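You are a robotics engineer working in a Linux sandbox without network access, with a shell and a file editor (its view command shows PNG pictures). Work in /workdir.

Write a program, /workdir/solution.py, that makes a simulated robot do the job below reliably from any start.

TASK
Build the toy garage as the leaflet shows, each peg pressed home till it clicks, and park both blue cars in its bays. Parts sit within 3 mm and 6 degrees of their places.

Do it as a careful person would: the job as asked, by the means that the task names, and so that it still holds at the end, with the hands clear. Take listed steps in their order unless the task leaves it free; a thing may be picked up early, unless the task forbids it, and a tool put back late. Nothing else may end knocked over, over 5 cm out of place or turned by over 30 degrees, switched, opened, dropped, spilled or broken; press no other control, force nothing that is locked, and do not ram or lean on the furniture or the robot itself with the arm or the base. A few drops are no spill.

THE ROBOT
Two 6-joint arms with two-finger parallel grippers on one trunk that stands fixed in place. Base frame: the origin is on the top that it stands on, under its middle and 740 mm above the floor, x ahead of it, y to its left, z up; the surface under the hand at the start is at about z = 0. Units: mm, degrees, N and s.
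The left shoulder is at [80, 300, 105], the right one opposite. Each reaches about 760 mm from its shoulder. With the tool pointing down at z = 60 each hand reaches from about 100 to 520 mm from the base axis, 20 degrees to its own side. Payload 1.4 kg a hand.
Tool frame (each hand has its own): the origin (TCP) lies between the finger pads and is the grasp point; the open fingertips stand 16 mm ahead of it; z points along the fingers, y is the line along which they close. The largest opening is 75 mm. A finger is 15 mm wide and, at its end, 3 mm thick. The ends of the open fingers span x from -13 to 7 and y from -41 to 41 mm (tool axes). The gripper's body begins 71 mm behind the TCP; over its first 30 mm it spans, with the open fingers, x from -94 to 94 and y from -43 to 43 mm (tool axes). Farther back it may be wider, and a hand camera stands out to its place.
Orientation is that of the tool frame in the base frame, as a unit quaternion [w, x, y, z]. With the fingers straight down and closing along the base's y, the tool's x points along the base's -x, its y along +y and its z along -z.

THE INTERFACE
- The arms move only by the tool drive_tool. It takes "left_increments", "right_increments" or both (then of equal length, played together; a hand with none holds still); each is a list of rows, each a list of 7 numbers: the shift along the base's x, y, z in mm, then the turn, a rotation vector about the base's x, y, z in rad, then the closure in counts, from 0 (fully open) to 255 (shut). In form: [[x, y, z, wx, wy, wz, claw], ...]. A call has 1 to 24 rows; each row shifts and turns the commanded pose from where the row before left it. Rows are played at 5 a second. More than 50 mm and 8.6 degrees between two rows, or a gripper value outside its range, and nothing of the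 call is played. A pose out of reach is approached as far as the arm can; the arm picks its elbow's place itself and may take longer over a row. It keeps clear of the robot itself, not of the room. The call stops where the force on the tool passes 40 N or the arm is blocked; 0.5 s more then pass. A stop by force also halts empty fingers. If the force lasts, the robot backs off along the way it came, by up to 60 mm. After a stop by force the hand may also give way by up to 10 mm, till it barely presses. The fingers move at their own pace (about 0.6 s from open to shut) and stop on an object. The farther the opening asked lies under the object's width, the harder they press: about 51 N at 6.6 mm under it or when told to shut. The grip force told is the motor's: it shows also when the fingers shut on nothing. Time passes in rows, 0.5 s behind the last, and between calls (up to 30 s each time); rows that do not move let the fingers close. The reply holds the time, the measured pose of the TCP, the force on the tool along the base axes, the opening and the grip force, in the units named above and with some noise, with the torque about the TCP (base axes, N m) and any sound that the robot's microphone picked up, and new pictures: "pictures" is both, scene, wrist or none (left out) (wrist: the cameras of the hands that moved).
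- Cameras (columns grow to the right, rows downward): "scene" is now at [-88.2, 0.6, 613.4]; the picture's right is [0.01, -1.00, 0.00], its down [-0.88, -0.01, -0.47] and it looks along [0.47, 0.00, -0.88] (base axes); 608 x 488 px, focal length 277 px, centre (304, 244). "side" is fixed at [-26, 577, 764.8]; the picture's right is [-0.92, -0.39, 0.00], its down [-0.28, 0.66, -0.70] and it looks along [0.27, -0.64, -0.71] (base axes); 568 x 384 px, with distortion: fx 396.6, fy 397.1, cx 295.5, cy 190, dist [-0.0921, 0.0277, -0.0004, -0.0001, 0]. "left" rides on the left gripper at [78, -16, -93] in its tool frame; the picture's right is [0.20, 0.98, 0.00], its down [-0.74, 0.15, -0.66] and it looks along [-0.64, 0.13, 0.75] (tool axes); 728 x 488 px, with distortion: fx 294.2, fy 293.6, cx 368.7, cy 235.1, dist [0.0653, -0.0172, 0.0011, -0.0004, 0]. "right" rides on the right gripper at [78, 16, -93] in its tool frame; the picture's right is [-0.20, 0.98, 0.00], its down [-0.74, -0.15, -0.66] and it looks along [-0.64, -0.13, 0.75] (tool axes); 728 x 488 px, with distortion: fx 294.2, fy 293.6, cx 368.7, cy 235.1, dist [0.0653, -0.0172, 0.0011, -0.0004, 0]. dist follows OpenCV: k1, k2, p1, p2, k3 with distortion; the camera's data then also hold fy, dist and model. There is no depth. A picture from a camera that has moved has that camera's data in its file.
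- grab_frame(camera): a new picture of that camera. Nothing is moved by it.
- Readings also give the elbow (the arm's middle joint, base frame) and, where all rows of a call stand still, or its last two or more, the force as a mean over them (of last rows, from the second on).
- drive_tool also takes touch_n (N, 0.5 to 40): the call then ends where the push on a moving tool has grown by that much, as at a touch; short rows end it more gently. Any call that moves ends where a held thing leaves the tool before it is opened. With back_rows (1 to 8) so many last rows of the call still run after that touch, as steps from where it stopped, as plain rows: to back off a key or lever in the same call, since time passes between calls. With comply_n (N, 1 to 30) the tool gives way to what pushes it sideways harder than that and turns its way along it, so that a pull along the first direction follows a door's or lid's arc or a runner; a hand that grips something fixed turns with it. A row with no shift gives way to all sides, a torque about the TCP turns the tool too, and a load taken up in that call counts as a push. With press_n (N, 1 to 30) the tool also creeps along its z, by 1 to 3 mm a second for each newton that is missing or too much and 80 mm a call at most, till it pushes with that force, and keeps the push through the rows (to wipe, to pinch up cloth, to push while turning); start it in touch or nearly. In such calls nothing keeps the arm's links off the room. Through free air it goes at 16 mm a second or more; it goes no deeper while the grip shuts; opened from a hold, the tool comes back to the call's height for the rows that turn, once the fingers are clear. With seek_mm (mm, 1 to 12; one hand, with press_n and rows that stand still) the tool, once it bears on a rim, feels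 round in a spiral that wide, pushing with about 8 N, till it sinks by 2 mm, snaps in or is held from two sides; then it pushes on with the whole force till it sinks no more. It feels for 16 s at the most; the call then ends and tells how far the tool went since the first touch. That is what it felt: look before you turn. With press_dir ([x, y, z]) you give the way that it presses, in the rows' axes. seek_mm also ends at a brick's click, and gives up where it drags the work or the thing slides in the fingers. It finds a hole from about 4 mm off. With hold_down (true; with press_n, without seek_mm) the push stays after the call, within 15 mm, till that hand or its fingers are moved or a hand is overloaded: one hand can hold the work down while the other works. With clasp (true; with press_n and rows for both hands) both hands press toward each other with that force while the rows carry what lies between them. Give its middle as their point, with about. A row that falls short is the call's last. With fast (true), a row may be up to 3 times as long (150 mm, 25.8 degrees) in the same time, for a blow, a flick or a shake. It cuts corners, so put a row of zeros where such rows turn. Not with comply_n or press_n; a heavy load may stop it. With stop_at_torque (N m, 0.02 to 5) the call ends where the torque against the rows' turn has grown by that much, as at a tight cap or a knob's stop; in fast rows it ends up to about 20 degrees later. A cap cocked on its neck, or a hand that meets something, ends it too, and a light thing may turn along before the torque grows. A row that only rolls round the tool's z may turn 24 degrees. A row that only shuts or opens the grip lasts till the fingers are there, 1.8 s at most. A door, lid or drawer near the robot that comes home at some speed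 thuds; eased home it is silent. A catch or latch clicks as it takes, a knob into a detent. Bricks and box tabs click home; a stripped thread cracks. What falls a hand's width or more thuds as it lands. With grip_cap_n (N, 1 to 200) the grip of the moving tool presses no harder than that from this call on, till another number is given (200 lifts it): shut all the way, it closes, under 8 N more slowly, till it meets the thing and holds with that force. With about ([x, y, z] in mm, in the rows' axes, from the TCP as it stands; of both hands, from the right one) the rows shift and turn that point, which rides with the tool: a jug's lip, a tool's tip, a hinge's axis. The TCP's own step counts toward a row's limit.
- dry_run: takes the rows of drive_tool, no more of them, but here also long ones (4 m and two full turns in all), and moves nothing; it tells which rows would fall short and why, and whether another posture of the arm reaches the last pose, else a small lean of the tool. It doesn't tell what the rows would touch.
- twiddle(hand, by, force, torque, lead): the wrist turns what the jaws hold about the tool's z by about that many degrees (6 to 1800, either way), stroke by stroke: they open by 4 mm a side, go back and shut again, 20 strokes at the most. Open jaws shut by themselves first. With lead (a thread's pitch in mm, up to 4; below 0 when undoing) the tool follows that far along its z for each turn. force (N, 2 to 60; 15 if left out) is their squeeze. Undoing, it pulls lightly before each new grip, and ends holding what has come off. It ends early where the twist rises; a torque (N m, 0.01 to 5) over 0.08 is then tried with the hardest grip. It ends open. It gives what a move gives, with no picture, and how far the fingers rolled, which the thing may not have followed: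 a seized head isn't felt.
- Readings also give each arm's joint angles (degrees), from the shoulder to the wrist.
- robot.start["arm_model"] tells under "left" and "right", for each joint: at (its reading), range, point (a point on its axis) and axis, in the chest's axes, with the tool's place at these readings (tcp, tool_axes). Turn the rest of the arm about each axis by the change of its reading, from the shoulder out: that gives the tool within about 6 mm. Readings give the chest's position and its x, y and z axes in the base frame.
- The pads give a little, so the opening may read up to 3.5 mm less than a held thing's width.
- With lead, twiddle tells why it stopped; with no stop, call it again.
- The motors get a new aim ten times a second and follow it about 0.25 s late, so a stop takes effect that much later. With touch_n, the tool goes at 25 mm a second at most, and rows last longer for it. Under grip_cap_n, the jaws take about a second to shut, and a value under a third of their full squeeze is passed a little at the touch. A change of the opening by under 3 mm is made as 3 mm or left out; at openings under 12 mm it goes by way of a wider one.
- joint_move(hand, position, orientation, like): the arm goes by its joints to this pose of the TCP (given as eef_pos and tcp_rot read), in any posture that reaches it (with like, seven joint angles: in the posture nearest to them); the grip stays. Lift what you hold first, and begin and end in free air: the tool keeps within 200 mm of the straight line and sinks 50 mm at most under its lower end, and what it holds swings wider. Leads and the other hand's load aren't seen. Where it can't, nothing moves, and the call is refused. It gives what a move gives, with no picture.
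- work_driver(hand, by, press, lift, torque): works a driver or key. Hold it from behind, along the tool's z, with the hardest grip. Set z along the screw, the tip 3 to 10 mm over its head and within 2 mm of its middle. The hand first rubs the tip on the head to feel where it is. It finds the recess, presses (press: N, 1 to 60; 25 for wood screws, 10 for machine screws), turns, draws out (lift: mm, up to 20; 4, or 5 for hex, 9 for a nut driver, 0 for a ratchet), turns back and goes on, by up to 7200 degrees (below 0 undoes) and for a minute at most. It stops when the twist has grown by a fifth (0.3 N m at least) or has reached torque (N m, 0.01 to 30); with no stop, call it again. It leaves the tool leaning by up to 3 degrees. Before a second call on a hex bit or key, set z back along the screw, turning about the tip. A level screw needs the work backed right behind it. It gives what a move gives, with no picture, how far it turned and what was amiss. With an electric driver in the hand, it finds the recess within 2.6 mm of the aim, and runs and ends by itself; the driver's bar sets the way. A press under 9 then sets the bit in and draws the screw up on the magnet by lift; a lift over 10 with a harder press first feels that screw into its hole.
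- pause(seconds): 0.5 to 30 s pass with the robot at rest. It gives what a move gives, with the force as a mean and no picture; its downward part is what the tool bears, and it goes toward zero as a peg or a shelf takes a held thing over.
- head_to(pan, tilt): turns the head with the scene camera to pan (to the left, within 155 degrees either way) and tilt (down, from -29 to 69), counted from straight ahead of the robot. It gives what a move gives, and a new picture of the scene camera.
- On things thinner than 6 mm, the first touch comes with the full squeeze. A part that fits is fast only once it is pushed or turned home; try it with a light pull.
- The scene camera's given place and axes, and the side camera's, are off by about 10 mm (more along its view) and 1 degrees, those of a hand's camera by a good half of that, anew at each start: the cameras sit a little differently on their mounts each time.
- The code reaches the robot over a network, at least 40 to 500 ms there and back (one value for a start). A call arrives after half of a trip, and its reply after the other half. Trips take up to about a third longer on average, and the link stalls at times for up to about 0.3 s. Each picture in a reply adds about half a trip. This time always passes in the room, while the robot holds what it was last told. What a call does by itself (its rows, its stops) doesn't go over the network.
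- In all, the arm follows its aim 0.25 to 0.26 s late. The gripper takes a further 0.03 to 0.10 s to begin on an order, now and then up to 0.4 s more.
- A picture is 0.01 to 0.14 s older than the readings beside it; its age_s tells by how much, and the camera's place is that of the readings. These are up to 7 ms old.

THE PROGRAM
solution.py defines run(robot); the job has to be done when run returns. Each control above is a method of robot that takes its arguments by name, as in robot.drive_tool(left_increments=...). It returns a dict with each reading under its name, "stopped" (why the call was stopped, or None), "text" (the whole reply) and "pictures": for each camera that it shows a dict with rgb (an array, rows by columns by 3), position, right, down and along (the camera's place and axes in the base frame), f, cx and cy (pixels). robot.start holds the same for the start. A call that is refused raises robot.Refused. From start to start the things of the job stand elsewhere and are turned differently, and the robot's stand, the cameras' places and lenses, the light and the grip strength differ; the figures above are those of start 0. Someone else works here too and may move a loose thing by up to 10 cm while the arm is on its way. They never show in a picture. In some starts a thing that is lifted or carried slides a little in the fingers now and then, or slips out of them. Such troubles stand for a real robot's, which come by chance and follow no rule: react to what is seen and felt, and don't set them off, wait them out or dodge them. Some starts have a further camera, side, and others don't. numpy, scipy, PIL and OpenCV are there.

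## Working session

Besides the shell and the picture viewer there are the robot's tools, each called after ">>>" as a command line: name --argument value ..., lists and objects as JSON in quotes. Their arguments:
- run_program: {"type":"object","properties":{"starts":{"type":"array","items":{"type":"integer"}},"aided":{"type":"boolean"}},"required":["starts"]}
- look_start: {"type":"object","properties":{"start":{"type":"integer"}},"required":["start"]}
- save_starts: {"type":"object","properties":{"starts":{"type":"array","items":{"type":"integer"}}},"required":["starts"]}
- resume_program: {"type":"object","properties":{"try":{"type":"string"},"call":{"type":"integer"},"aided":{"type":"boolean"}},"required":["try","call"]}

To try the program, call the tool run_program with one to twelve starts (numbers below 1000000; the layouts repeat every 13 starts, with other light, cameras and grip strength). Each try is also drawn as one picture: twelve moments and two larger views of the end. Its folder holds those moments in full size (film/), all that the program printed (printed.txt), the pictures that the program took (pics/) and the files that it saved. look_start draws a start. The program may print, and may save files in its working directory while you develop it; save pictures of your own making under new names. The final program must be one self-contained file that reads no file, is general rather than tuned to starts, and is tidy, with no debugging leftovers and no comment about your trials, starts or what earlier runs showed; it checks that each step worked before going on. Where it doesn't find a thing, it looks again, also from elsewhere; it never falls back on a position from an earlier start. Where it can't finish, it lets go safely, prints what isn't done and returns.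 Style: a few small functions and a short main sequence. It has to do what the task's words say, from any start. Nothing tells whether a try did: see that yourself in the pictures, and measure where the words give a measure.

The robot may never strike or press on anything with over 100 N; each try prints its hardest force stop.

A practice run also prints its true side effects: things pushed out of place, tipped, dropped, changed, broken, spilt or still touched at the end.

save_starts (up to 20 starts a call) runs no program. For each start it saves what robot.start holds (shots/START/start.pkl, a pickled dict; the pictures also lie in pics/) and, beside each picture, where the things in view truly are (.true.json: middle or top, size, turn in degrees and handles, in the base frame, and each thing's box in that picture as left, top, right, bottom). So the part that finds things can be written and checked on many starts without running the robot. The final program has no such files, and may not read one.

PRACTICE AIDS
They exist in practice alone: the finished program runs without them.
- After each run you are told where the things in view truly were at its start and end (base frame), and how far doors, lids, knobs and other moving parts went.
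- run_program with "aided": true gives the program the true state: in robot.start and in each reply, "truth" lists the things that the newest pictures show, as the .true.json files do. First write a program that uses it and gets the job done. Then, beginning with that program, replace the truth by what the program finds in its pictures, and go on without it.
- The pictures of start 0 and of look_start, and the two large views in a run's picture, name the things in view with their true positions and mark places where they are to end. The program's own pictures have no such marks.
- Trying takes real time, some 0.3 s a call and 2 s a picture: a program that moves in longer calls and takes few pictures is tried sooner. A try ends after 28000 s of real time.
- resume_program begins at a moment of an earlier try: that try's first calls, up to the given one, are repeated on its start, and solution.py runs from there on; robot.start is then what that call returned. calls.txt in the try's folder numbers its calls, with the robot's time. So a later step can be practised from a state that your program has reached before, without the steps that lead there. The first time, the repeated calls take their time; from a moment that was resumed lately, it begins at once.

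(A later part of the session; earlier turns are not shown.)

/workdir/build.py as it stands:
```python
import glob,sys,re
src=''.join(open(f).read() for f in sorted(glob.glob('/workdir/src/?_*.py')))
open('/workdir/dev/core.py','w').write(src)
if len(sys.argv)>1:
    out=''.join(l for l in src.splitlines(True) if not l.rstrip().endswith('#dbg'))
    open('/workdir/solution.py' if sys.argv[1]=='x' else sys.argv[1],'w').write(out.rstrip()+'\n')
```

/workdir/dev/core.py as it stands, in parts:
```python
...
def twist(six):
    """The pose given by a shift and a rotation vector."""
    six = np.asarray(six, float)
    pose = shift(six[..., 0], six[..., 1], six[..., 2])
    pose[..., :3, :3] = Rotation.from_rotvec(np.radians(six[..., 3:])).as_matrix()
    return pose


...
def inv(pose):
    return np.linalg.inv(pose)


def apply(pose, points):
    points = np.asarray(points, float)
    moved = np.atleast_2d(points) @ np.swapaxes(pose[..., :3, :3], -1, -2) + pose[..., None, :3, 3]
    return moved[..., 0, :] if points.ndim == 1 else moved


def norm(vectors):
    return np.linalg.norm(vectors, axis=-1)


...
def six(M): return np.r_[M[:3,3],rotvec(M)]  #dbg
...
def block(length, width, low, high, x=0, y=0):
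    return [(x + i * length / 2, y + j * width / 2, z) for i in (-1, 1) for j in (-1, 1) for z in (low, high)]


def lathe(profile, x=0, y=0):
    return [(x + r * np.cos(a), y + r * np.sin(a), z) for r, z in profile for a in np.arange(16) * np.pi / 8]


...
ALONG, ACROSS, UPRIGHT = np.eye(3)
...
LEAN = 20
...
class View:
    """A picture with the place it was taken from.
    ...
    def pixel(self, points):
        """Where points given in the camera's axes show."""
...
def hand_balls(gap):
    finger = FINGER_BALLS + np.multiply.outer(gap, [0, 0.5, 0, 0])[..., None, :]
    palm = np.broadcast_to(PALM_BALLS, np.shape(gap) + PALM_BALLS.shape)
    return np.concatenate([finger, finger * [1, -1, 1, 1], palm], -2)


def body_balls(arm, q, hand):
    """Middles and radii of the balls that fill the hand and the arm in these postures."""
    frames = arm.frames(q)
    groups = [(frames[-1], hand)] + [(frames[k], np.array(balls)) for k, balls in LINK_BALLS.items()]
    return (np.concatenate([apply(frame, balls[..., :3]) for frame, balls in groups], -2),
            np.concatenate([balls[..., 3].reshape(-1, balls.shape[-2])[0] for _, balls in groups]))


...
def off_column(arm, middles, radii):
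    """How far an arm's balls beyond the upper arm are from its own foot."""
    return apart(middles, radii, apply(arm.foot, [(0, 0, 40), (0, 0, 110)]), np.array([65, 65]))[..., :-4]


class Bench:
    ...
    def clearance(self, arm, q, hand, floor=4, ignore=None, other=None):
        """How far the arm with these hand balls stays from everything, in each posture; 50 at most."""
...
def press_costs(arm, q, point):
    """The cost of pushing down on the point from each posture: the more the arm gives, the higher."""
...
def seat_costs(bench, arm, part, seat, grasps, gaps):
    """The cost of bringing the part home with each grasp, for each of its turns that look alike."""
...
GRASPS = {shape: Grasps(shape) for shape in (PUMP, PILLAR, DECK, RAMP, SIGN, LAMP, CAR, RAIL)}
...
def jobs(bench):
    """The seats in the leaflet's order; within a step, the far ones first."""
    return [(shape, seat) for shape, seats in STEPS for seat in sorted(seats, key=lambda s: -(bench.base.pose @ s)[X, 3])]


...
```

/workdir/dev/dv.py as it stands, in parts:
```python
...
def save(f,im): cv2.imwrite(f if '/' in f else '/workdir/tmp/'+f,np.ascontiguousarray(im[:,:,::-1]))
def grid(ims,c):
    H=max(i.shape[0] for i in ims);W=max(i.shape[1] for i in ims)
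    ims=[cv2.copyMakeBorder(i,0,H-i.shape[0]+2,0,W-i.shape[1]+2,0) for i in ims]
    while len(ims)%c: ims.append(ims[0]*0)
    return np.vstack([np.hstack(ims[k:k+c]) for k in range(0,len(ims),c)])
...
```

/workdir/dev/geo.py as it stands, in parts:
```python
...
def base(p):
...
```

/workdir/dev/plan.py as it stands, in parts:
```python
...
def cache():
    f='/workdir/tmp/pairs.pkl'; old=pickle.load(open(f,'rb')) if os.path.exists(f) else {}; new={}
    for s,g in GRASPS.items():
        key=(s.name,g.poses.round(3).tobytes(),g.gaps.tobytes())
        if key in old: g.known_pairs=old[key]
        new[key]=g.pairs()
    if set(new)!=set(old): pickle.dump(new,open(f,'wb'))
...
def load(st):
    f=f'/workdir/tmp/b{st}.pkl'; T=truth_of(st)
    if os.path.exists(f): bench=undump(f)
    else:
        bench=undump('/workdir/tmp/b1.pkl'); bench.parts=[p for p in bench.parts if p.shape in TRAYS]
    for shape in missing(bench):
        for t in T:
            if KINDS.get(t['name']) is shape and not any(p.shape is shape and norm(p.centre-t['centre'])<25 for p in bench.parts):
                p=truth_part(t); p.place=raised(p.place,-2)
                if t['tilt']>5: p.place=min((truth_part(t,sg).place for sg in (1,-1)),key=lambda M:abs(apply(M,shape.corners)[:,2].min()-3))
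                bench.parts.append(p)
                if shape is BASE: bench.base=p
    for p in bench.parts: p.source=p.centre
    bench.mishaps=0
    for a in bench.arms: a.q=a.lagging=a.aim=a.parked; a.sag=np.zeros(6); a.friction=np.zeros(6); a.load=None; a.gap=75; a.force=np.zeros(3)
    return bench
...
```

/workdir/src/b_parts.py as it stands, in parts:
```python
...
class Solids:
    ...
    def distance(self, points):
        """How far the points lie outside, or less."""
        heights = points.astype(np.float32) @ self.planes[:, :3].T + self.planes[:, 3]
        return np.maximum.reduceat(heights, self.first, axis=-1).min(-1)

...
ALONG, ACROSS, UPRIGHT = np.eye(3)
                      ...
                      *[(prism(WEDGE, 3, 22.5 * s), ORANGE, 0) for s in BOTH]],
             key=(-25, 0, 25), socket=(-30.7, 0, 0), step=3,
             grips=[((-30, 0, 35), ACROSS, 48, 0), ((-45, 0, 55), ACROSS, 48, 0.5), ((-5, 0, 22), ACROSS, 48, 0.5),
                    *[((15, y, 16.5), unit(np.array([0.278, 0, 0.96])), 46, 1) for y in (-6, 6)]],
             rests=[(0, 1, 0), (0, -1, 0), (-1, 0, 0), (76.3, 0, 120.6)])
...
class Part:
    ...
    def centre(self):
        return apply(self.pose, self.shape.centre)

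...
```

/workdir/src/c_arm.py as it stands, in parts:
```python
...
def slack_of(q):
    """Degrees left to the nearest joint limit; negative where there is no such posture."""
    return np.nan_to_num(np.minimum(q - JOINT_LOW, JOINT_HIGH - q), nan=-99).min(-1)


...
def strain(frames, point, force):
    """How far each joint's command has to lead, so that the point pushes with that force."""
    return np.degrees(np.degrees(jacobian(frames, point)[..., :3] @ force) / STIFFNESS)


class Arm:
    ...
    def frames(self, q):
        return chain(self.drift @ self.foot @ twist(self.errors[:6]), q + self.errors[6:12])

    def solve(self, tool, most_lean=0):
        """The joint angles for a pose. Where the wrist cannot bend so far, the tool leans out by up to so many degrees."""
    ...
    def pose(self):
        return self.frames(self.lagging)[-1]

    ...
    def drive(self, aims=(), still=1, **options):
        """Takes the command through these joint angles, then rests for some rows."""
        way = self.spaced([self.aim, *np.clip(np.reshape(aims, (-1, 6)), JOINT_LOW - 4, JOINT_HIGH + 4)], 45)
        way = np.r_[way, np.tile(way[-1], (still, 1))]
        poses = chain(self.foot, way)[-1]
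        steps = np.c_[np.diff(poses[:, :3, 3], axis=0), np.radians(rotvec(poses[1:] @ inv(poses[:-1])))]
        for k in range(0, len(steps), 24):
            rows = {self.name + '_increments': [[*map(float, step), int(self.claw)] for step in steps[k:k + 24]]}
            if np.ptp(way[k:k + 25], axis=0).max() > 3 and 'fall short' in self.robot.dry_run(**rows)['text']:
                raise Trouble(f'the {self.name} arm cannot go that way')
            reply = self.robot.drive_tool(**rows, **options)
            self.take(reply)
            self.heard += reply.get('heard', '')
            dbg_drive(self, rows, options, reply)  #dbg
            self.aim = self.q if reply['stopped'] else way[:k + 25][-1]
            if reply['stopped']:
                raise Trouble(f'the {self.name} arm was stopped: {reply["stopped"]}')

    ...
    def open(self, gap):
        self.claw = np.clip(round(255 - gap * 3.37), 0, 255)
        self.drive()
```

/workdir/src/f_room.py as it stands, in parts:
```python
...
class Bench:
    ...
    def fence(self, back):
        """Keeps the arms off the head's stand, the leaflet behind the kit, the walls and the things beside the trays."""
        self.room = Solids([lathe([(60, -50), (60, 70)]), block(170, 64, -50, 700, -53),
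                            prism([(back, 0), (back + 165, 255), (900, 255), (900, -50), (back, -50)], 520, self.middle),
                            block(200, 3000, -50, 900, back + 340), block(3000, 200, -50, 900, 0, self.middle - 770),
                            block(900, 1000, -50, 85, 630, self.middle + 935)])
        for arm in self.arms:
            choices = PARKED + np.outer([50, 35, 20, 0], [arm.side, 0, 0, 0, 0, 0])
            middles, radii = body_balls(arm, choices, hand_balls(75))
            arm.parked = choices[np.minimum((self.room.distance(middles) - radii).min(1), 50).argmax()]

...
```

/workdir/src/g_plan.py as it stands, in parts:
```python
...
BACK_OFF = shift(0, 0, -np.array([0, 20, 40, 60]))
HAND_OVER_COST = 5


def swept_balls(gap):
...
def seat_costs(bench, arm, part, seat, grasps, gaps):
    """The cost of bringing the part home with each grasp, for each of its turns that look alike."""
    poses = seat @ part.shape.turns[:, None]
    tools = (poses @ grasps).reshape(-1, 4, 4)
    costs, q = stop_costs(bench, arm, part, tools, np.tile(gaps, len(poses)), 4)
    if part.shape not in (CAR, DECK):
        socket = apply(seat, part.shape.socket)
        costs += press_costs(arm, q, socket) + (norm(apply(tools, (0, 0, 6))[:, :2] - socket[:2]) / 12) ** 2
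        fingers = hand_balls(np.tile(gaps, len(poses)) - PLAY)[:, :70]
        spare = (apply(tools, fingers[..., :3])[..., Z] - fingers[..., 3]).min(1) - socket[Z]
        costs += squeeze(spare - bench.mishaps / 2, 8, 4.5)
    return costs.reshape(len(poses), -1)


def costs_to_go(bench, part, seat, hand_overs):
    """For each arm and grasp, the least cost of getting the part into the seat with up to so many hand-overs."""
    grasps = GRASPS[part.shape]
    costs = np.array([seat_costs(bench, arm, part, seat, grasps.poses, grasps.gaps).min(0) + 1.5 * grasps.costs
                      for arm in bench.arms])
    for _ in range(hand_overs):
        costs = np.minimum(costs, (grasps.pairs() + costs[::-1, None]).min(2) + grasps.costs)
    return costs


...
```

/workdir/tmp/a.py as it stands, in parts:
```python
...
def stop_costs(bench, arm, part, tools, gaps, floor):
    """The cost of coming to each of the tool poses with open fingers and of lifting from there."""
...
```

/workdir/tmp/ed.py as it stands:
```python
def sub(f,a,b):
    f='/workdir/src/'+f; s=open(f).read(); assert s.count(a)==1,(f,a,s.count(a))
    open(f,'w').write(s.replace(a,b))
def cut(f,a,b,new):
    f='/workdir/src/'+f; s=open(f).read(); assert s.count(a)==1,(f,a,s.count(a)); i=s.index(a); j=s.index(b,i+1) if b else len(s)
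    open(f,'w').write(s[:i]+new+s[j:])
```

```bash
cd /workdir; sed -i 's/JOINT_LOW - 4, JOINT_HIGH + 4/JOINT_LOW - 2.7, JOINT_HIGH + 2.7/' src/c_arm.py; python build.py; cat > dev/why.py <<'E'
from plan import *
def upto(st,n):
    bench=load(st); S['bench']=bench; S['rows']=0
    for shape,seat in jobs(bench)[:n]:
        p=next(p for p in bench.parts if p.shape is shape and p.carrier is not bench.base); p.carrier,p.place=bench.base,seat
    return bench,*jobs(bench)[n]
if __name__=='__main__':
  for a in sys.argv[1:]:
    st,n=map(int,a.split(':')); bench,shape,seat=upto(st,n); G=GRASPS[shape]; seat=bench.base.pose@seat
    parts=[p for p in bench.parts if p.shape is shape and not p.carrier]; part=parts[0]
    print('==',st,shape.name,'seat',six(seat).round(),'parts',[six(p.pose).round() for p in parts])
    for arm in bench.arms:
        c=seat_costs(bench,arm,part,seat,G.poses,G.gaps); tot=c+1.5*G.costs
        print(arm.name,'seat ok',np.isfinite(c).sum(),'pick ok',[np.isfinite(stop_costs(bench,arm,p,p.pose@G.poses,G.gaps,p.lowest)[0]).sum() for p in parts])
        for k in np.argsort(tot.ravel())[:3]:
            t,g=np.unravel_index(k,c.shape)
            if not np.isfinite(c[t,g]): break
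            tool=seat@shape.turns[t]@G.poses[g]; q=arm.solve(tool); sock=apply(seat,shape.socket); fr=arm.frames(q); pr=q+strain(fr,sock,-25*UPRIGHT)
            print('  ',g,c[t,g].round(1),'grasp',G.poses[g][:3,3].round(),'z',tool[:3,2],'q',q.round(),'stop',stop_costs(bench,arm,part,tool[None],G.gaps[[g]],4)[0].round(1),'press',press_costs(arm,q[None],sock).round(1),'give',norm(arm.frames(pr)[-1][:3,3]-tool[:3,3]).round(),'col',off_column(arm,*body_balls(arm,pr,hand_balls(20))).min().round(),'room',bench.clearance(arm,q[None],hand_balls(G.gaps[g]),4,part).round())
E
cd dev; python why.py 5:7 8:7 12:7 10:12 1:8 3:5 7:12 0:14| cut -c1-230
```

```text
== 5 ramp seat [ 232.  194.   14.   -0.    0. -177.] parts [array([229., 512.,   4.,  -0.,   0., -85.])]
left seat ok 11 pick ok [np.int64(14)]
   3 7.6 grasp [-29.   0.  38.] z [ 0.26  0.01 -0.97] q [-28. -12. 131.  47.   9. -32.] stop [6.2] press [1.4] give 52.0 col 27.0 room [1.]
   75 12.3 grasp [-4.  0. 25.] z [ 0.26  0.01 -0.97] q [-32. -16. 137.  46.  10. -36.] stop [0.1] press [7.9] give 64.0 col 4.0 room [9.]
   44 12.9 grasp [-44.   0.  58.] z [ 0.5   0.03 -0.87] q [-32. -22. 136.  40.  18. -34.] stop [3.1] press [8.1] give 80.0 col 6.0 room [2.]
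right seat ok 2 pick ok [np.int64(0)]
   7 31.3 grasp [-28.   0.  37.] z [ 0.71  0.04 -0.71] q [ 78.  53.  48.  60. -42.  66.] stop [0.6] press [30.7] give 135.0 col 160.0 room [22.]
   43 41.8 grasp [-44.   0.  58.] z [ 0.5   0.03 -0.87] q [  80.   54.   45.   68.  -28. -108.] stop [0.9] press [39.2] give 142.0 col 160.0 room [11.]
== 8 ramp seat [215. 257.  14.   0.  -0. 161.] parts [array([209., 487.,  29.,  76.,  57.,  58.])]
left seat ok 1 pick ok [np.int64(10)]
   3 30.7 grasp [-29.   0.  38.] z [ 0.25 -0.08 -0.97] q [-16. -23. 138.  46.  -1.   1.] stop [6.2] press [24.5] give 50.0 col -23.0 room [1.]
right seat ok 0 pick ok [np.int64(0)]
== 12 ramp seat [ 241. -234.   14.   -0.    0. -149.] parts [array([252.,  86.,   4.,  -0.,  -0., -90.])]
left seat ok 0 pick ok [np.int64(13)]
right seat ok 3 pick ok [np.int64(10)]
   3 13.0 grasp [-29.   0.  38.] z [ 0.22  0.13 -0.97] q [ 21. -15. 133.  46.   5.  -5.] stop [6.2] press [6.8] give 53.0 col 6.0 room [1.]
   44 28.1 grasp [-44.   0.  58.] z [ 0.43  0.26 -0.87] q [ 19. -27. 139.  37.   9.  -5.] stop [3.1] press [23.2] give 87.0 col -20.0 room [2.]
   75 35.9 grasp [-4.  0. 25.] z [ 0.22  0.13 -0.97] q [ 20. -20. 140.  44.   6.  -6.] stop [0.3] press [31.3] give 68.0 col -30.0 room [9.]
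== 10 car seat [295. 135.  88.   0.   0.  86.] parts [array([  68., -142.,   -2.,    0.,    0.,  126.])]
left seat ok 41 pick ok [np.int64(0)]
   2 2.3 grasp [ 2.  0. 19.] z [-0.02 -0.26 -0.97] q [ -17.   -3.  116.   67.  -15. -105.] stop [2.3] press [2.] give 77.0 col 110.0 room [3.]
   3 2.3 grasp [ 2.  0. 19.] z [-0.02 -0.26 -0.97] q [-33.   2. 105.  68. -14.  58.] stop [2.3] press [0.9] give 52.0 col 136.0 room [3.]
   18 1.5 grasp [ 4.  0. 25.] z [-0.02 -0.26 -0.97] q [ -17.   -3.  115.   68.  -15. -105.] stop [1.5] press [2.] give 77.0 col 111.0 room [4.]
right seat ok 9 pick ok [np.int64(0)]
   32 2.4 grasp [-7.  0. 23.] z [ 0.03  0.5  -0.87] q [ 59.  31.  71.  51.  15. -21.] stop [2.4] press [22.] give 126.0 col 159.0 room [3.]
   79 6.2 grasp [-23.   0.  18.] z [ 0.02  0.26 -0.97] q [ 60.  43.  48.  75.   8. -22.] stop [6.2] press [3.8] give 94.0 col 163.0 room [2.]
   218 5.7 grasp [14.  0. 22.] z [ 0.03  0.5  -0.87] q [ 60.  36.  63.  54.  15. -20.] stop [5.7] press [16.7] give 120.0 col 161.0 room [2.]
== 1 sign seat [ 445.  248.   90.   -0.    0. -162.] parts [array([ 335., -192.,    4.,   -0.,   -0.,   90.])]
left seat ok 78 pick ok [np.int64(10)]
   94 2.5 grasp [ 0.  3. 23.] z [ 0.08 -0.25 -0.97] q [ -7.  25.  75.  76. -14.  63.] stop [0.5] press [1.5] give 68.0 col 149.0 room [6.]
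   51 2.5 grasp [ 0. -3. 23.] z [ 0.08 -0.25 -0.97] q [ -7.  25.  75.  76. -14.  63.] stop [0.5] press [1.5] give 68.0 col 149.0 room [6.]
   95 3.5 grasp [ 0.  3. 23.] z [ 0.08 -0.25 -0.97] q [   5.   20.   88.   72.  -15. -104.] stop [0.1] press [3.3] give 92.0 col 148.0 room [7.]
right seat ok 0 pick ok [np.int64(40)]
== 3 pillar seat [185. 177.  14.   0.   0. -16.] parts [array([ 465., -199.,    4.,   -0.,   -0.,   90.])]
left seat ok 148 pick ok [np.int64(2)]
   284 0.3 grasp [ 0.  0. 57.] z [-0.  0. -1.] q [-56. -16. 130.  64.  -1.  54.] stop [0.] press [0.3] give 30.0 col 51.0 room [32.]
   189 0.3 grasp [ 0.  0. 57.] z [-0.  0. -1.] q [-56. -16. 130.  64.  -1.  54.] stop [0.] press [0.3] give 30.0 col 51.0 room [32.]
   285 0.3 grasp [ 0.  0. 57.] z [-0.  0. -1.] q [-56. -16. 130.  64.  -1.  54.] stop [0.] press [0.3] give 30.0 col 51.0 room [32.]
right seat ok 48 pick ok [np.int64(50)]
   95 6.8 grasp [ 1.  0. 23.] z [ 0.07  0.25 -0.97] q [75. 51. 49. 64.  2. -1.] stop [0.2] press [6.3] give 102.0 col 153.0 room [7.]
   138 6.8 grasp [-1.  0. 23.] z [ 0.07  0.25 -0.97] q [75. 51. 49. 64.  2. -1.] stop [0.2] press [6.3] give 102.0 col 153.0 room [7.]
   1 6.8 grasp [ 0. -1. 23.] z [ 0.07  0.25 -0.97] q [75. 51. 49. 64.  2. -1.] stop [0.2] press [6.3] give 102.0 col 153.0 room [7.]
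== 7 car seat [ 305.  165.   90.   -0.    0. -178.] parts [array([ 244., -102.,    3.,    1.,   -0.,  -90.])]
left seat ok 25 pick ok [np.int64(11)]
   3 2.3 grasp [ 2.  0. 19.] z [ 0.26  0.01 -0.97] q [-29.  -2. 110.  61.   9. -33.] stop [2.3] press [1.] give 54.0 col 90.0 room [3.]
   17 1.5 grasp [ 0.  0. 25.] z [-0.  0. -1.] q [-25.  10.  96.  75.   1. -29.] stop [1.5] press [0.6] give 41.0 col 137.0 room [4.]
   1 3.4 grasp [ 0.  0. 19.] z [-0.  0. -1.] q [-25.  10.  97.  74.   1. -29.] stop [3.4] press [0.6] give 41.0 col 135.0 room [2.]
right seat ok 11 pick ok [np.int64(25)]
   20 3.1 grasp [ 7.  0. 23.] z [ 0.5   0.02 -0.87] q [  75.   47.   52.   73.  -26. -110.] stop [3.1] press [43.1] give 145.0 col 155.0 room [3.]
   178 3.6 grasp [28.  0. 22.] z [ 0.5   0.02 -0.87] q [  77.   45.   54.   73.  -27. -108.] stop [3.6] press [47.4] give 148.0 col 154.0 room [2.]
   183 4.1 grasp [33.  0. 17.] z [ 0.87  0.04 -0.5 ] q [ 78.  39.  67.  53. -55.  63.] stop [4.1] press [54.7] give 153.0 col 152.0 room [2.]
== 0 railing seat [162.   2.  90.   0.   0.  45.] parts [array([ 296., -277.,    5.,   -1.,    0.,   89.])]
left seat ok 118 pick ok [np.int64(0)]
   94 1.6 grasp [-2.  0. 23.] z [-0.18 -0.18 -0.97] q [-68.   8.  97.  72. -14.  71.] stop [0.2] press [0.9] give 54.0 col 139.0 room [6.]
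   51 1.6 grasp [ 2.  0. 23.] z [-0.18 -0.18 -0.97] q [-68.   8.  97.  72. -14.  71.] stop [0.2] press [0.9] give 54.0 col 139.0 room [6.]
   48 1.8 grasp [ 0.  0. 23.] z [-0.  0. -1.] q [ -61.    7.  100.   77.   -0. -101.] stop [0.5] press [1.2] give 61.0 col 138.0 room [7.]
right seat ok 40 pick ok [np.int64(77)]
   48 1.1 grasp [ 0.  0. 23.] z [-0.  0. -1.] q [69. 19. 84. 76.  0. 24.] stop [0.3] press [0.8] give 49.0 col 143.0 room [7.]
   49 1.1 grasp [ 0.  0. 23.] z [-0.  0. -1.] q [69. 19. 84. 76.  0. 24.] stop [0.3] press [0.8] give 49.0 col 143.0 room [7.]
   51 1.8 grasp [ 2.  0. 23.] z [ 0.18  0.18 -0.97] q [73.  6. 99. 60. -6. 27.] stop [0.2] press [1.1] give 59.0 col 124.0 room [6.]
```

```bash
cd /workdir; cat > tmp/a.py <<'E'
import sys; sys.path.insert(0,'/workdir/tmp')
from ed import *
sub('b_parts.py',"""             key=(-25, 0, 25), socket=(-30.7, 0, 0), step=3,
             grips=[((-30, 0, 35), ACROSS, 48, 0), ((-45, 0, 55), ACROSS, 48, 0.5), ((-5, 0, 22), ACROSS, 48, 0.5),
""","""             key=(-25, 0, 25), socket=(-30.7, 0, 0), depths=[(3, 0), (10, 0.3)], step=3,
             grips=[*[((x, 0, z), ACROSS, 48, cost) for x, z, cost in ((-30, 35, 0), (-45, 58, 0.5), (-18, 42, 0.2), (-3, 32, 0.5))],
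""")
sub('g_plan.py',"- socket[:2]) / 12) ** 2","- socket[:2]) / max(12, part.shape.radius / 3)) ** 2")
sub('g_plan.py',"        costs += press_costs(arm, q, socket) + (norm(","        costs += press_costs(arm, q, socket)\n        costs += (norm(")
E
python tmp/a.py; python build.py; cd dev; python why.py 5:7 8:7 12:7 | cut -c1-230; python - <<'E'
from why import *
bench,shape,seat=upto(10,12); G=GRASPS[shape]; p=[p for p in bench.parts if p.shape is shape and not p.carrier][0]
for arm in bench.arms:
    tools=p.pose@G.poses; q=arm.solve(tools); ok=np.flatnonzero(slack_of(q)>0)
    for k in ok[:12]:
        m,r=body_balls(arm,q[k],hand_balls(G.gaps[k])); qq=arm.solve(tools[k]@BACK_OFF,LEAN)
        print(arm.name,k,tools[k][:3,2],q[k].round(),'col',off_column(arm,m,r).min().round(),off_column(arm,m,r).argmin(),'room',(bench.room.distance(m)-r).min().round(),(bench.room.distance(m)-r).argmin(),bench.clearance(arm,qq,hand_balls(G.gaps[k]),p.lowest,p).round())
print([(p.shape.name,p.centre.round()) for p in bench.parts if not p.carrier])
E
```

```text
== 5 ramp seat [ 232.  194.   14.   -0.    0. -177.] parts [array([229., 512.,   4.,  -0.,   0., -85.])]
left seat ok 36 pick ok [np.int64(44)]
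   185 1.0 grasp [-18.   0.  52.] z [-0.  0. -1.] q [-24.  -2. 120.  61.   1. -29.] stop [0.5] press [0.3] give 31.0 col 59.0 room [6.]
   258 1.5 grasp [-3.  0. 42.] z [-0.  0. -1.] q [-26.  -4. 124.  59.   1. -31.] stop [0.] press [0.4] give 33.0 col 42.0 room [8.]
   42 3.0 grasp [-27.   0.  45.] z [ 0.26  0.01 -0.97] q [-28. -12. 130.  49.   9. -33.] stop [1.5] press [1.5] give 52.0 col 26.0 room [4.]
right seat ok 6 pick ok [np.int64(0)]
   7 31.3 grasp [-28.   0.  37.] z [ 0.71  0.04 -0.71] q [ 78.  53.  48.  60. -42.  66.] stop [0.6] press [30.7] give 135.0 col 160.0 room [22.]
   46 31.4 grasp [-23.   0.  42.] z [ 0.71  0.04 -0.71] q [ 78.  53.  47.  61. -42.  67.] stop [0.7] press [30.7] give 135.0 col 160.0 room [25.]
   153 33.4 grasp [-16.   0.  44.] z [ 0.71  0.04 -0.71] q [ 79.  52.  47.  62. -43.  68.] stop [2.] press [31.2] give 135.0 col 160.0 room [22.]
== 8 ramp seat [215. 257.  14.   0.  -0. 161.] parts [array([209., 487.,  29.,  76.,  57.,  58.])]
left seat ok 6 pick ok [np.int64(21)]
   185 3.2 grasp [-18.   0.  52.] z [-0.  0. -1.] q [-17. -11. 127.  60.  -1.   1.] stop [0.5] press [2.5] give 25.0 col 17.0 room [6.]
   258 12.8 grasp [-3.  0. 42.] z [-0.  0. -1.] q [-16. -14. 131.  58.  -1.   1.] stop [0.] press [11.6] give 27.0 col -5.0 room [7.]
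   225 23.6 grasp [-3.  0. 35.] z [-0.  0. -1.] q [-17. -13. 133.  56.  -1.   1.] stop [9.4] press [13.] give 27.0 col -8.0 room [1.]
right seat ok 0 pick ok [np.int64(0)]
== 12 ramp seat [ 241. -234.   14.   -0.    0. -149.] parts [array([252.,  86.,   4.,  -0.,  -0., -90.])]
left seat ok 0 pick ok [np.int64(37)]
right seat ok 12 pick ok [np.int64(28)]
   185 1.0 grasp [-18.   0.  52.] z [-0.  0. -1.] q [ 22.  -3. 121.  61.   3.  -4.] stop [0.5] press [0.3] give 29.0 col 46.0 room [6.]
   258 2.4 grasp [-3.  0. 42.] z [-0.  0. -1.] q [ 22.  -6. 126.  59.   3.  -4.] stop [0.] press [1.3] give 30.0 col 23.0 room [8.]
   42 8.9 grasp [-27.   0.  45.] z [ 0.22  0.13 -0.97] q [ 21. -15. 132.  47.   6.  -5.] stop [1.5] press [7.4] give 53.0 col 4.0 room [4.]
left 1 [ 0.  0. -1.] [-85.  52.  53.  77.  -2. -32.] col 156.0 100 room -14.0 100 [-14. -14.  -8.   3.]
left 3 [ 0.15 -0.21 -0.97] [-88.  37.  78.  55.   7. -34.] col 153.0 100 room -12.0 101 [-12. -13. -15. -17.]
left 4 [ 0.29 -0.4  -0.87] [-91.  26.  98.  34.  16. -35.] col 150.0 100 room -34.0 92 [-34. -35. -40. -45.]
left 5 [ 0.42 -0.57 -0.71] [-95.  20. 114.  12.  27. -34.] col 148.0 100 room -50.0 99 [-50. -61. -71. -66.]
left 6 [ 0.51 -0.7  -0.5 ] [-100.   18.  128.  -13.   38.  -29.] col 148.0 100 room -56.0 99 [-56. -63. -65. -64.]
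left 17 [ 0.  0. -1.] [-84.  52.  52.  79.  -2. -32.] col 156.0 100 room -13.0 100 [-13. -14.  -5.   3.]
left 19 [ 0.15 -0.21 -0.97] [-88.  36.  78.  55.   7. -35.] col 153.0 100 room -13.0 101 [-13. -13. -15. -17.]
left 21 [ 0.29 -0.4  -0.87] [-92.  25.  98.  35.  17. -36.] col 150.0 100 room -32.0 104 [-32. -37. -41. -46.]
left 22 [ 0.42 -0.57 -0.71] [-96.  19. 114.  13.  27. -35.] col 148.0 100 room -53.0 99 [-53. -64. -73. -63.]
left 23 [ 0.51 -0.7  -0.5 ] [-100.   17.  128.  -13.   38.  -30.] col 148.0 100 room -58.0 86 [-58. -65. -63. -63.]
left 37 [ 0.  0. -1.] [-83.  59.  40.  83.  -2. -31.] col 157.0 100 room -9.0 100 [ -9. -10.   4.  nan]
left 39 [ 0.15 -0.21 -0.97] [-86.  41.  72.  57.   7. -33.] col 154.0 100 room -6.0 92 [-6. -7. -9. -9.]
right 0 [ 0.  0. -1.] [ 96. -13. 141.  51.   2. -27.] col 9.0 92 room -31.0 97 [-31. -31. -31. -31.]
right 2 [ 0.15 -0.21 -0.97] [102.   2. 132.  58.  -4. -21.] col 27.0 92 room -66.0 97 [-66. -70. -74. -74.]
right 11 [-0.51  0.7  -0.5 ] [ 32. -32. 165.  53.  62. -94.] col 1.0 98 room 32.0 100 [-38. -28. -18. -17.]
right 12 [-0.42  0.57 -0.71] [ 54. -46. 163.  46.  44. -62.] col -0.0 92 room -42.0 100 [-42. -24.  -6. -13.]
right 13 [-0.29  0.4  -0.87] [ 74. -41. 157.  44.  25. -45.] col 0.0 92 room -50.0 100 [-50. -55. -54. -49.]
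right 14 [-0.15  0.21 -0.97] [ 88. -28. 150.  46.  11. -34.] col 4.0 92 room -6.0 100 [ -6. -17. -25. -30.]
right 16 [ 0.  0. -1.] [ 96. -14. 140.  53.   2. -27.] col 9.0 92 room -31.0 97 [-31. -31. -31. -31.]
right 18 [ 0.15 -0.21 -0.97] [102.   2. 131.  60.  -4. -21.] col 29.0 92 room -67.0 97 [-67. -71. -75. -73.]
right 20 [ 0.29 -0.4  -0.87] [105.  17. 122.  68.  -8. -15.] col 55.0 92 room -69.0 99 [-69. -70. -62. -62.]
right 30 [-0.51  0.7  -0.5 ] [  29.  -29.  163.   57.   61. -100.] col 0.0 85 room 43.0 100 [-35. -25. -15. -21.]
right 31 [-0.42  0.57 -0.71] [ 52. -46. 161.  49.  45. -65.] col -1.0 92 room -37.0 100 [-37. -17.  -9. -14.]
right 32 [-0.29  0.4  -0.87] [ 73. -42. 156.  46.  26. -46.] col 1.0 92 room -52.0 100 [-52. -55. -53. -47.]
[('tray', array([360., 494.,   5.])), ('tray', array([ 356., -106.,    5.])), ('base', array([333., 193.,  10.])), ('car', array([  68., -142.,   11.])), ('railing', array([346., -15.,   9.])), ('railing', array([ 278., -121.,    9.]))]
```

```bash
cd /workdir; ls shots/10/pics shots/4/pics; python - <<'E'
import cv2,glob
fs=[f for s in (10,4,0,1,2,3,5,6) for f in glob.glob(f'shots/{s}/pics/*side.png')]; print(fs)
import numpy as np
ims=[cv2.resize(cv2.imread(f),None,fx=1.5,fy=1.5,interpolation=cv2.INTER_CUBIC) for f in fs[:2]]
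cv2.imwrite('tmp/a.png',np.hstack(ims))
E
```

```text
shots/10/pics:
000_left.json
000_left.png
000_left.true.json
000_right.json
000_right.png
000_right.true.json
000_scene.json
000_scene.png
000_scene.true.json
000_side.json
000_side.png
000_side.true.json

shots/4/pics:
000_left.json
000_left.png
000_left.true.json
000_right.json
000_right.png
000_right.true.json
000_scene.json
000_scene.png
000_scene.true.json
000_side.json
000_side.png
000_side.true.json
['shots/10/pics/000_side.png', 'shots/4/pics/000_side.png', 'shots/0/pics/000_side.png', 'shots/1/pics/000_side.png', 'shots/2/pics/000_side.png', 'shots/3/pics/000_side.png', 'shots/5/pics/000_side.png', 'shots/6/pics/000_side.png']
```

View /workdir/tmp/a.png

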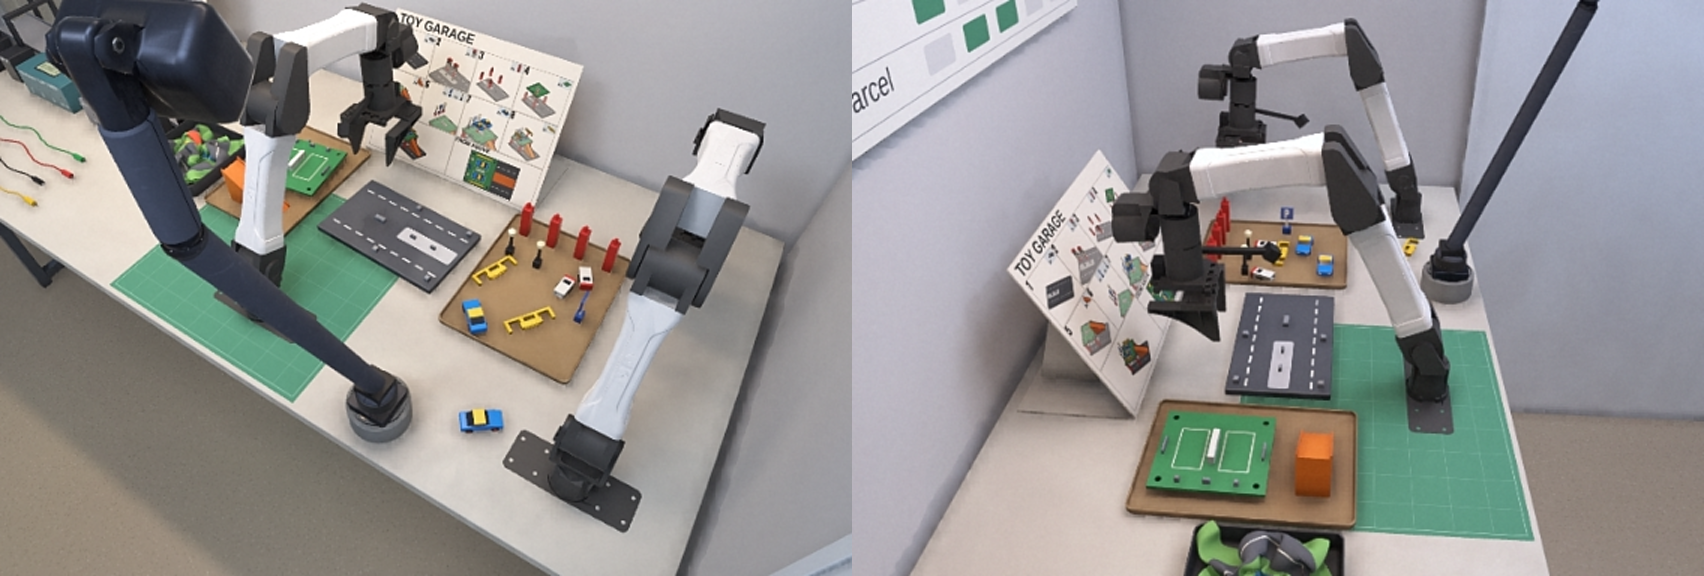

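```bash
cd /workdir/dev; cat > u11.py <<'E'
from dv import *
ims=[]
for s in (10,4,0,6):
    st=pickle.load(open(f'../shots/{s}/start.pkl','rb')); v=View(st['pictures']['side']); im=cv2.resize(v.rgb,None,fx=1.4,fy=1.4)
    def poly(P,c):
        u=v.pixel(apply(inv(v.pose),np.array(P,float)))*1.4
        cv2.polylines(im,[cv2.convexHull(u.astype(np.int32))],True,c,1)
    poly(lathe([(48,0),(48,30),(36,75)]),(255,0,0))
    poly(lathe([(22,70)])+lathe([(26,560)],-125),(0,255,0))
    for sd in (1,-1): poly(block(72,200,0,3,60,300*sd),(255,255,0)); poly(lathe([(45,0),(45,140)],65,300*sd),(0,255,255))
    ims.append(im)
save('a.png',grid(ims,2))
E
python u11.py
```

```text
(no output)
```

View /workdir/tmp/a.png

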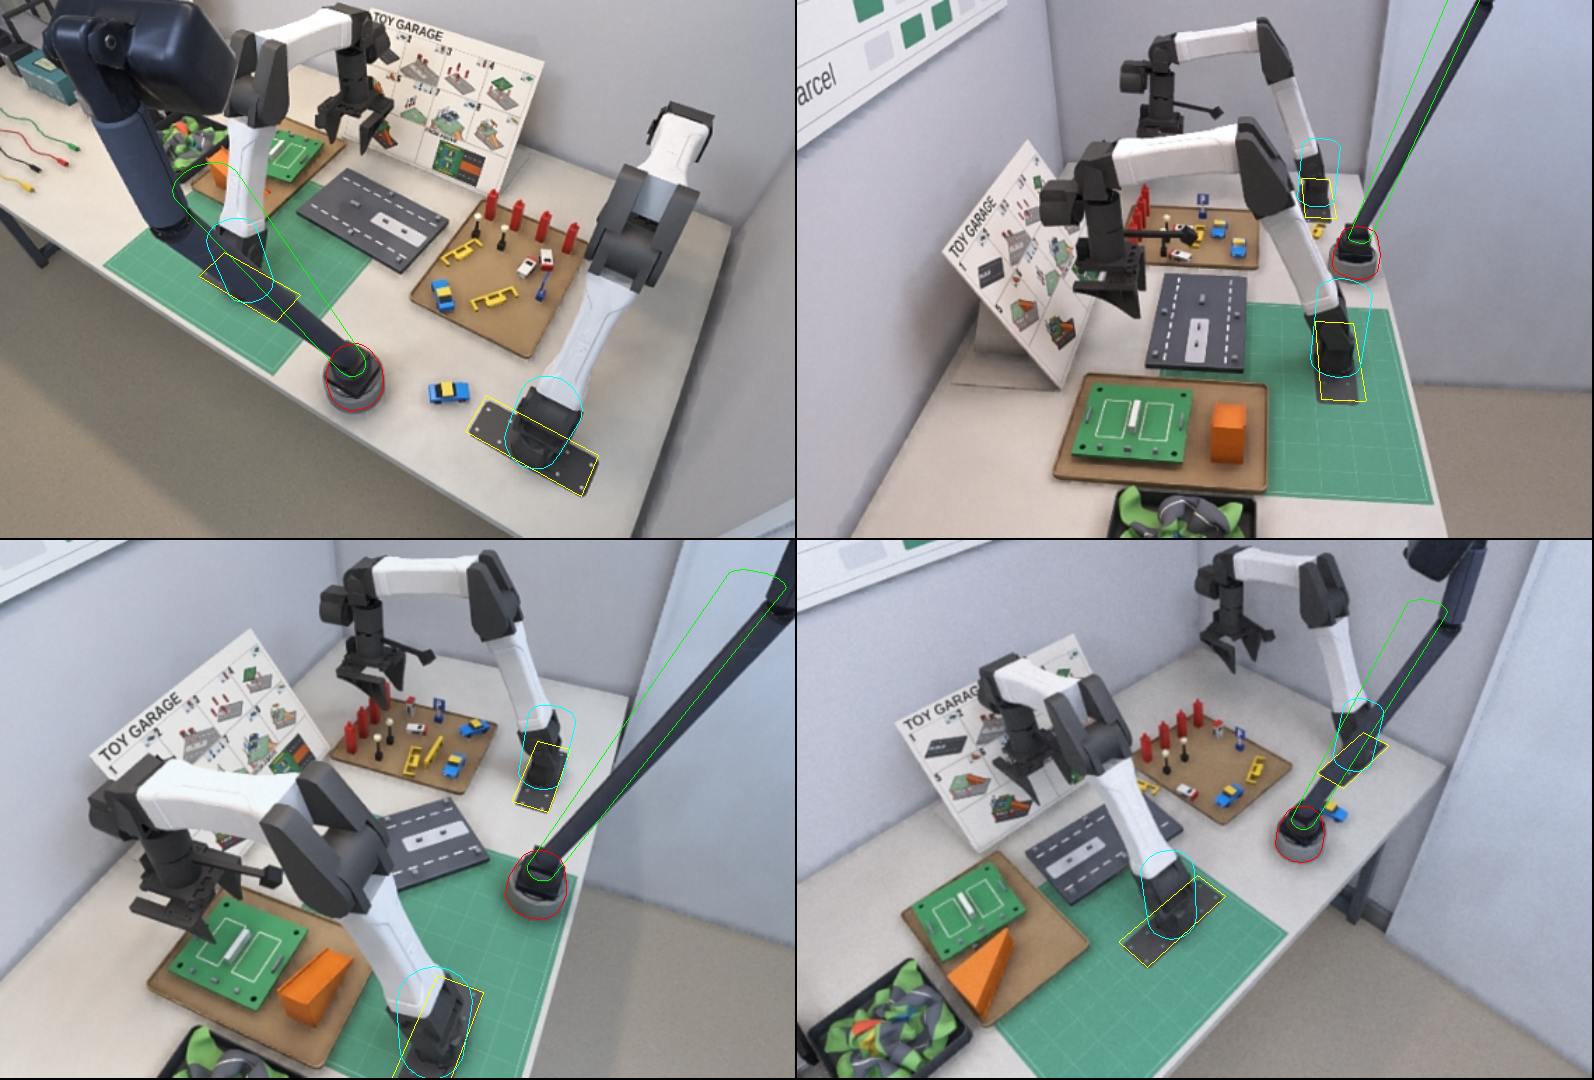

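```bash
cd /workdir; cat > tmp/a.py <<'E'
import sys; sys.path.insert(0,'/workdir/tmp')
from ed import *
sub('f_room.py',"""[lathe([(60, -50), (60, 70)]), block(170, 64, -50, 700, -53),
""","""[lathe([(55, -50), (55, 70)]), lathe([(38, 70)]) + lathe([(45, 520)], -155), block(200, 170, 500, 750, -110),
""")
E
python tmp/a.py; python build.py; cd dev; sed -i "s#bench.mishaps=0#bench.mishaps=0; bench.middle=bench.base.centre[1]; bench.fence(max(440,*[p.centre[0]+20 for p in bench.parts]))#" plan.py; (python plan.py 0 1 2 3 4 5 6 > ../tmp/f1.txt 2>&1 & python plan.py 7 8 9 10 11 12 > ../tmp/f2.txt 2>&1; wait); cat ../tmp/f1.txt ../tmp/f2.txt | cut -c1-700
```

```text
0 base [257.  -7.] 45.0 pum:1r pumH:2l pil:1r pil:0r pil:1r pil:1r dec:0l ram:1l sig:1r lam:1r lam:1r car:2r car:2r rai:1r raiH:3l 12
1 base [328. 211.] -162.0 pumH:1l pumHH:1l pil:6l pil:3l pilHH:1l pilHH:0l dec:0l ram:1l sig:10l lam:3l lam:2l car:4l carH:5r raiH:4l raiH:2l 18
2 base [391. 197.] -98.0 pumH:1l pumH:1l pil:2l pil:8l pil:2l pilHH:0l dec:0l ramHH:1l sig:7l lam:2l lam:2l car:2l car:3l raiH:6l raiH:1l 16
3 base [321. 208.] -16.0 pumH:0l pumHHH:2l pil:1l pilHH:1l pilHH:0l pil:10r decHH:0l ramHH:1l sigHH:2l lam:1l lam:3l car:2l car:1l raiH:1l raiH:1l 21
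4 base [305. 200.] -89.0 pumH:1l pumHH:1l pil:2l pil:2l pil:2l pilHH:0l dec:0l ramHH:1l sigHH:1l lam:1l lam:7l car:2l car:3l raiH:1l raiH:1l 16
5 base [308. 198.] -177.0 pumH:1l pumH:2l pil:3l pil:2l pil:1l !a pillar is not where it was pil:2l decH:1r ram:1l sig:6l lam:2l lam:1l carH:4r carHHH:2l rai:3l rai:1l 13
6 base [290. 268.] -95.0 pum:1l pumH:1l pil:1l pil:1l pil:1l pilHH:0l dec:0l ramHH:1l sig:1l lam:1l lam:0l car:2l car:2l raiH:1l raiH:2l 14
7 base [246. 129.] -178.0 pumH:1l pumH:1l pilHH:1l !a pillar is not where it was pil:2l pil:2r pilH:3l dec:0l ram:1l sigHH:2l lam:1l lam:5l car:2r carHH:2l rai:2l raiH:2l 18
8 base [287. 233.] 161.0 pumH:1l pumH:2l pil:1l pil:2l pil:2l pilHH:0l dec:0l ramHH:12l sig:4l lam:1l lam:1l carH:5l carHHH:4l !a car is not where it was raiH:1l raiH:1l 18
9 base [220. -87.] -166.0 pum:1r pumH:2l pil:1r pil:2r pil:0r pil:1r dec:1l ram:2l sig:2r lam:2r lam:2r car:2r carH:4l raiHH:2r raiH:2l 14
10 base [333. 193.] 86.0 pumH:1l pumH:2l pil:2l pilHH:2l !a pillar is not where it was pil:2l pil:2r dec:0l ram:1l sig:3r lam:2l lam:4r car:1l car:2l raiH:3l raiH:1l 18
11 base [ 271. -195.] 82.0 pumHH:0r pumHH:0r pil:1r pil:1r pil:3r pilHH:1r decHH:1l ramH:0r sig:1r lam:0r lam:2r car:2r car:2r raiHH:1r raiHH:2r 18
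12 base [ 306. -194.] -149.0 pumHH:1r pumHH:1r pil:2r pil:1r pil:1r pil:2r dec:0r ram:2r sig:2r lam:2r lam:2r car:2r carHH:2r rai:3r raiHH:2r 12
```

```bash
cd /workdir/dev; python plan.py 5v 7v 10v 8v 2>&1 | grep -v "^  *File\|^Trace\|\^\^\|^    " | cut -c1-200
```

```text
5v base [308. 198.] -177.0 pumH:1l pumH:2l pil:3l pil:3l pil:5r pilHH:0l decH:2r ram:1l sig:6l lam:2l lam:2l carH:4r carHHH:5l rai:2l rai:2l 12
7v base [246. 129.] -178.0 pumH:1l pumH:1l pil:4r pil:3l pil:2r pilH:4l dec:0l ram:1l sigHH:2l lam:2l lam:6l car:2r carHH:5l rai:2l raiH:2l 15
10v base [333. 193.] 86.0 pumH:1l pumH:2l pil:2l pilHH:4r pil:2l pil:2r dec:0l ram:1l sig:4r lam:2l lam:3r car:2l car:4l raiH:2l raiH:3l 15
8v base [287. 233.] 161.0 pumH:1l pumH:2l pil:2l pil:15l pil:2l pilHH:0l dec:0l ramHH:15l sig:3l lam:1l lam:1l carH:6l carHH:8l raiH:1l raiH:1l 16
```

```bash
cd /workdir; cat > tmp/a.py <<'E'
import sys; sys.path.insert(0,'/workdir/tmp')
from ed import *
sub('g_plan.py',"""    costs = np.array([seat_costs(bench, arm, part, seat, grasps.poses, grasps.gaps).min(0) + 1.5 * grasps.costs
                      for arm in bench.arms])
""","""    costs = np.array([np.mean([seat_costs(bench, arm, part, seat, grasps.poses @ slip, grasps.gaps) for slip in SLIPS], 0).min(0)
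                      for arm in bench.arms]) + 1.5 * grasps.costs
""")
sub('g_plan.py',"HAND_OVER_COST = 5\n","HAND_OVER_COST = 5\nSLIPS = twist([(1, 0, 1, 0, 1.5, 0), (-1, 0, 1, 0, -1.5, 0)])  # how a grasp may differ from its plan\n")
E
python tmp/a.py; python build.py; cd dev; sed -i "s#        if yaw: #        rng=np.random.default_rng(int(os.environ.get('SEED',0))); bench.rng=np.random.default_rng(int(os.environ.get('SEED',0)))\n        if yaw: #" plan.py;  (SEED=1 python plan.py 0 1 2 3 4 5 6 7 8 9 10 11 12 > ../tmp/f1.txt 2>&1 & SEED=2 python plan.py 0 1 2 3 4 5 6 7 8 9 10 11 12 > ../tmp/f2.txt 2>&1; wait); cat ../tmp/f1.txt ../tmp/f2.txt | sort -n | cut -d' ' -f1,6- | cut -c1-400
```

```text
0 45.0 pum:1r pumH:1l pil:1r pil:0r pil:1r pil:0r dec:0l ram:1l sig:1r lam:1r lam:1r car:2r car:2r rai:1r raiH:1l 16
0 45.0 pum:1r pumH:1l pil:1r pil:0r pil:1r pil:1r dec:0l ram:1l sig:1r lam:1r lam:1r car:2r car:2r rai:1r raiH:1l 16
1 pumH:1l pumHH:1l pil:5l pil:3l pilHH:1l pilHH:0l dec:0l ram:1l sig:9l lam:3l lam:2l car:2l carHH:2l raiH:2l raiH:1l 26
1 pumH:1l pumHH:1l pil:5l pil:3l pilHH:1l pilHH:1l dec:0l ram:2l sig:10l lam:3l lam:2l car:1l carHH:2l raiH:2l raiH:1l 27
2 pumH:1l pumH:1l pil:2l pil:2l pil:2l pilHH:1l dec:0l ramHH:1l sig:7l lam:2l lam:2l car:2l car:3l raiH:7l raiH:1l 25
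2 pumH:1l pumH:1l pil:2l pil:2l pil:2l pilHH:1l dec:0l ramHH:3l sig:8l lam:2l lam:1l car:2l car:3l raiH:6l raiH:1l 23
3 pumH:0l pumHHH:0l pil:1l pilHH:1l pilHH:0l pil:7r dec:2l ramHH:1l sigHH:2l lam:2l lam:2l car:2l car:2l raiH:0l raiH:1l 30
3 pumH:0l pumHHH:0l pil:1l pilHH:1l pilHH:0l pilHHH:3l dec:12l ramHH:1l sigHH:2l lam:1l lam:3l car:2l car:1l raiH:1l raiH:1l 34
4 pumH:1l pumHH:1l pil:2l pil:1l pil:2l pilHH:0l dec:0l ramHH:1l sigHH:1l lam:1l lam:3l car:10l car:2l raiH:1l raiH:1l 30
4 pumH:1l pumHHH:1l !no free way for the left arm pil:2l pil:1l pil:2l pilHH:0l dec:0l ramHH:1l sigHH:1l lam:1l lam:5l car:2l car:2l raiH:1l raiH:1l 31
5 pumH:1l pumH:2l pil:3l pil:3l pil:4l pilH:3l decH:1r ram:1l sig:6l lam:2l lam:2l carHH:2l carHHH:2l rai:1l rai:1l 23
5 pumH:1l pumH:2l pil:3l pil:3l pil:5l pilH:3l decH:2r ram:1l sig:6l lam:2l lam:2l carHH:2l carHHH:2l rai:2l rai:1l 23
6 pum:1l pumH:1l pil:1l pil:1l pil:1l pilHH:0l dec:0l ramHH:1l sig:0l lam:1l lam:0l car:2l car:2l raiH:1l raiH:1l 28
6 pum:1l pumH:1l pil:1l pil:1l pil:1l pilHH:0l dec:0l ramHH:1l sig:1l lam:1l lam:0l car:2l car:2l raiH:1l raiH:1l 27
7 pumH:1l pumH:1l pil:3r pil:3l pil:2r pilH:3l dec:0l ram:1l sigHH:2l lam:2l lam:2l car:2r carHH:4l rai:1l raiH:0l 28
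7 pumH:1l pumH:1l pil:4r pil:3l pil:2r pilH:3l dec:0l ram:1l sigHH:2l lam:2l lam:2l car:2r carHH:2l rai:2l raiH:1l 28
8 pumH:1l pumH:2l pil:2l pilHH:1l pil:2l pilHH:0l dec:0l ramHH:30l sig:5l lam:1l lam:1l carH:7l carHH:4l raiH:1l raiH:1l 32
8 pumH:1l pumH:2l pil:2l pilHH:1l pil:2l pilHH:0l dec:0l ramHH:3l !no free way for the left arm sig:4l lam:1l lam:1l carH:4l carHH:2l raiH:1l raiH:1l 34
9 pum:1r pumH:2l pil:1r pil:2r pil:0r pil:1r dec:1l ram:2l sig:2r lam:1r lam:2r car:4r carH:7l raiHH:1r raiH:1l 25
9 pum:1r pumH:2l pil:1r pil:2r pil:0r pil:1r dec:1l ram:2l sig:2r lam:1r lam:3r car:2r carH:7l raiHH:1r raiH:1l 25
10 pumH:1l pumH:2l pil:2l pil:4r pil:2l pil:2r dec:0l ram:1l sig:4r lam:2l lam:3r car:3l car:4l raiH:2l raiH:1l 29
10 pumH:1l pumH:2l pil:2l pil:4r pil:2l pil:2r dec:0l ram:1l sig:4r lam:3l lam:3r car:2l car:3l raiH:2l raiH:1l 29
11 82.0 pumHH:0r pumHH:0r pil:1r pil:1r pil:3r pilHH:1r decHH:0r ramH:1r sig:0r lam:0r lam:1r car:2r car:2r raiHH:1r raiHH:1r 34
11 82.0 pumHH:0r pumHH:0r pil:1r pil:1r pil:3r pilHH:1r decHH:1r ramH:0r sig:0r lam:0r lam:1r car:10r car:2r raiHH:1r raiHH:1r 34
12 -149.0 pumHH:1r pumHH:1r pil:1r pil:1r pil:1r pil:1r dec:0r ram:4r sig:2r lam:2r lam:2r car:2r carHH:1r rai:2r raiHH:1r 23
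12 -149.0 pumHH:2r pumHH:1r pil:2r pil:1r pil:1r pil:1r dec:0r ram:3r sig:2r lam:2r lam:2r car:2r carHH:2r rai:1r raiHH:1r 23
```

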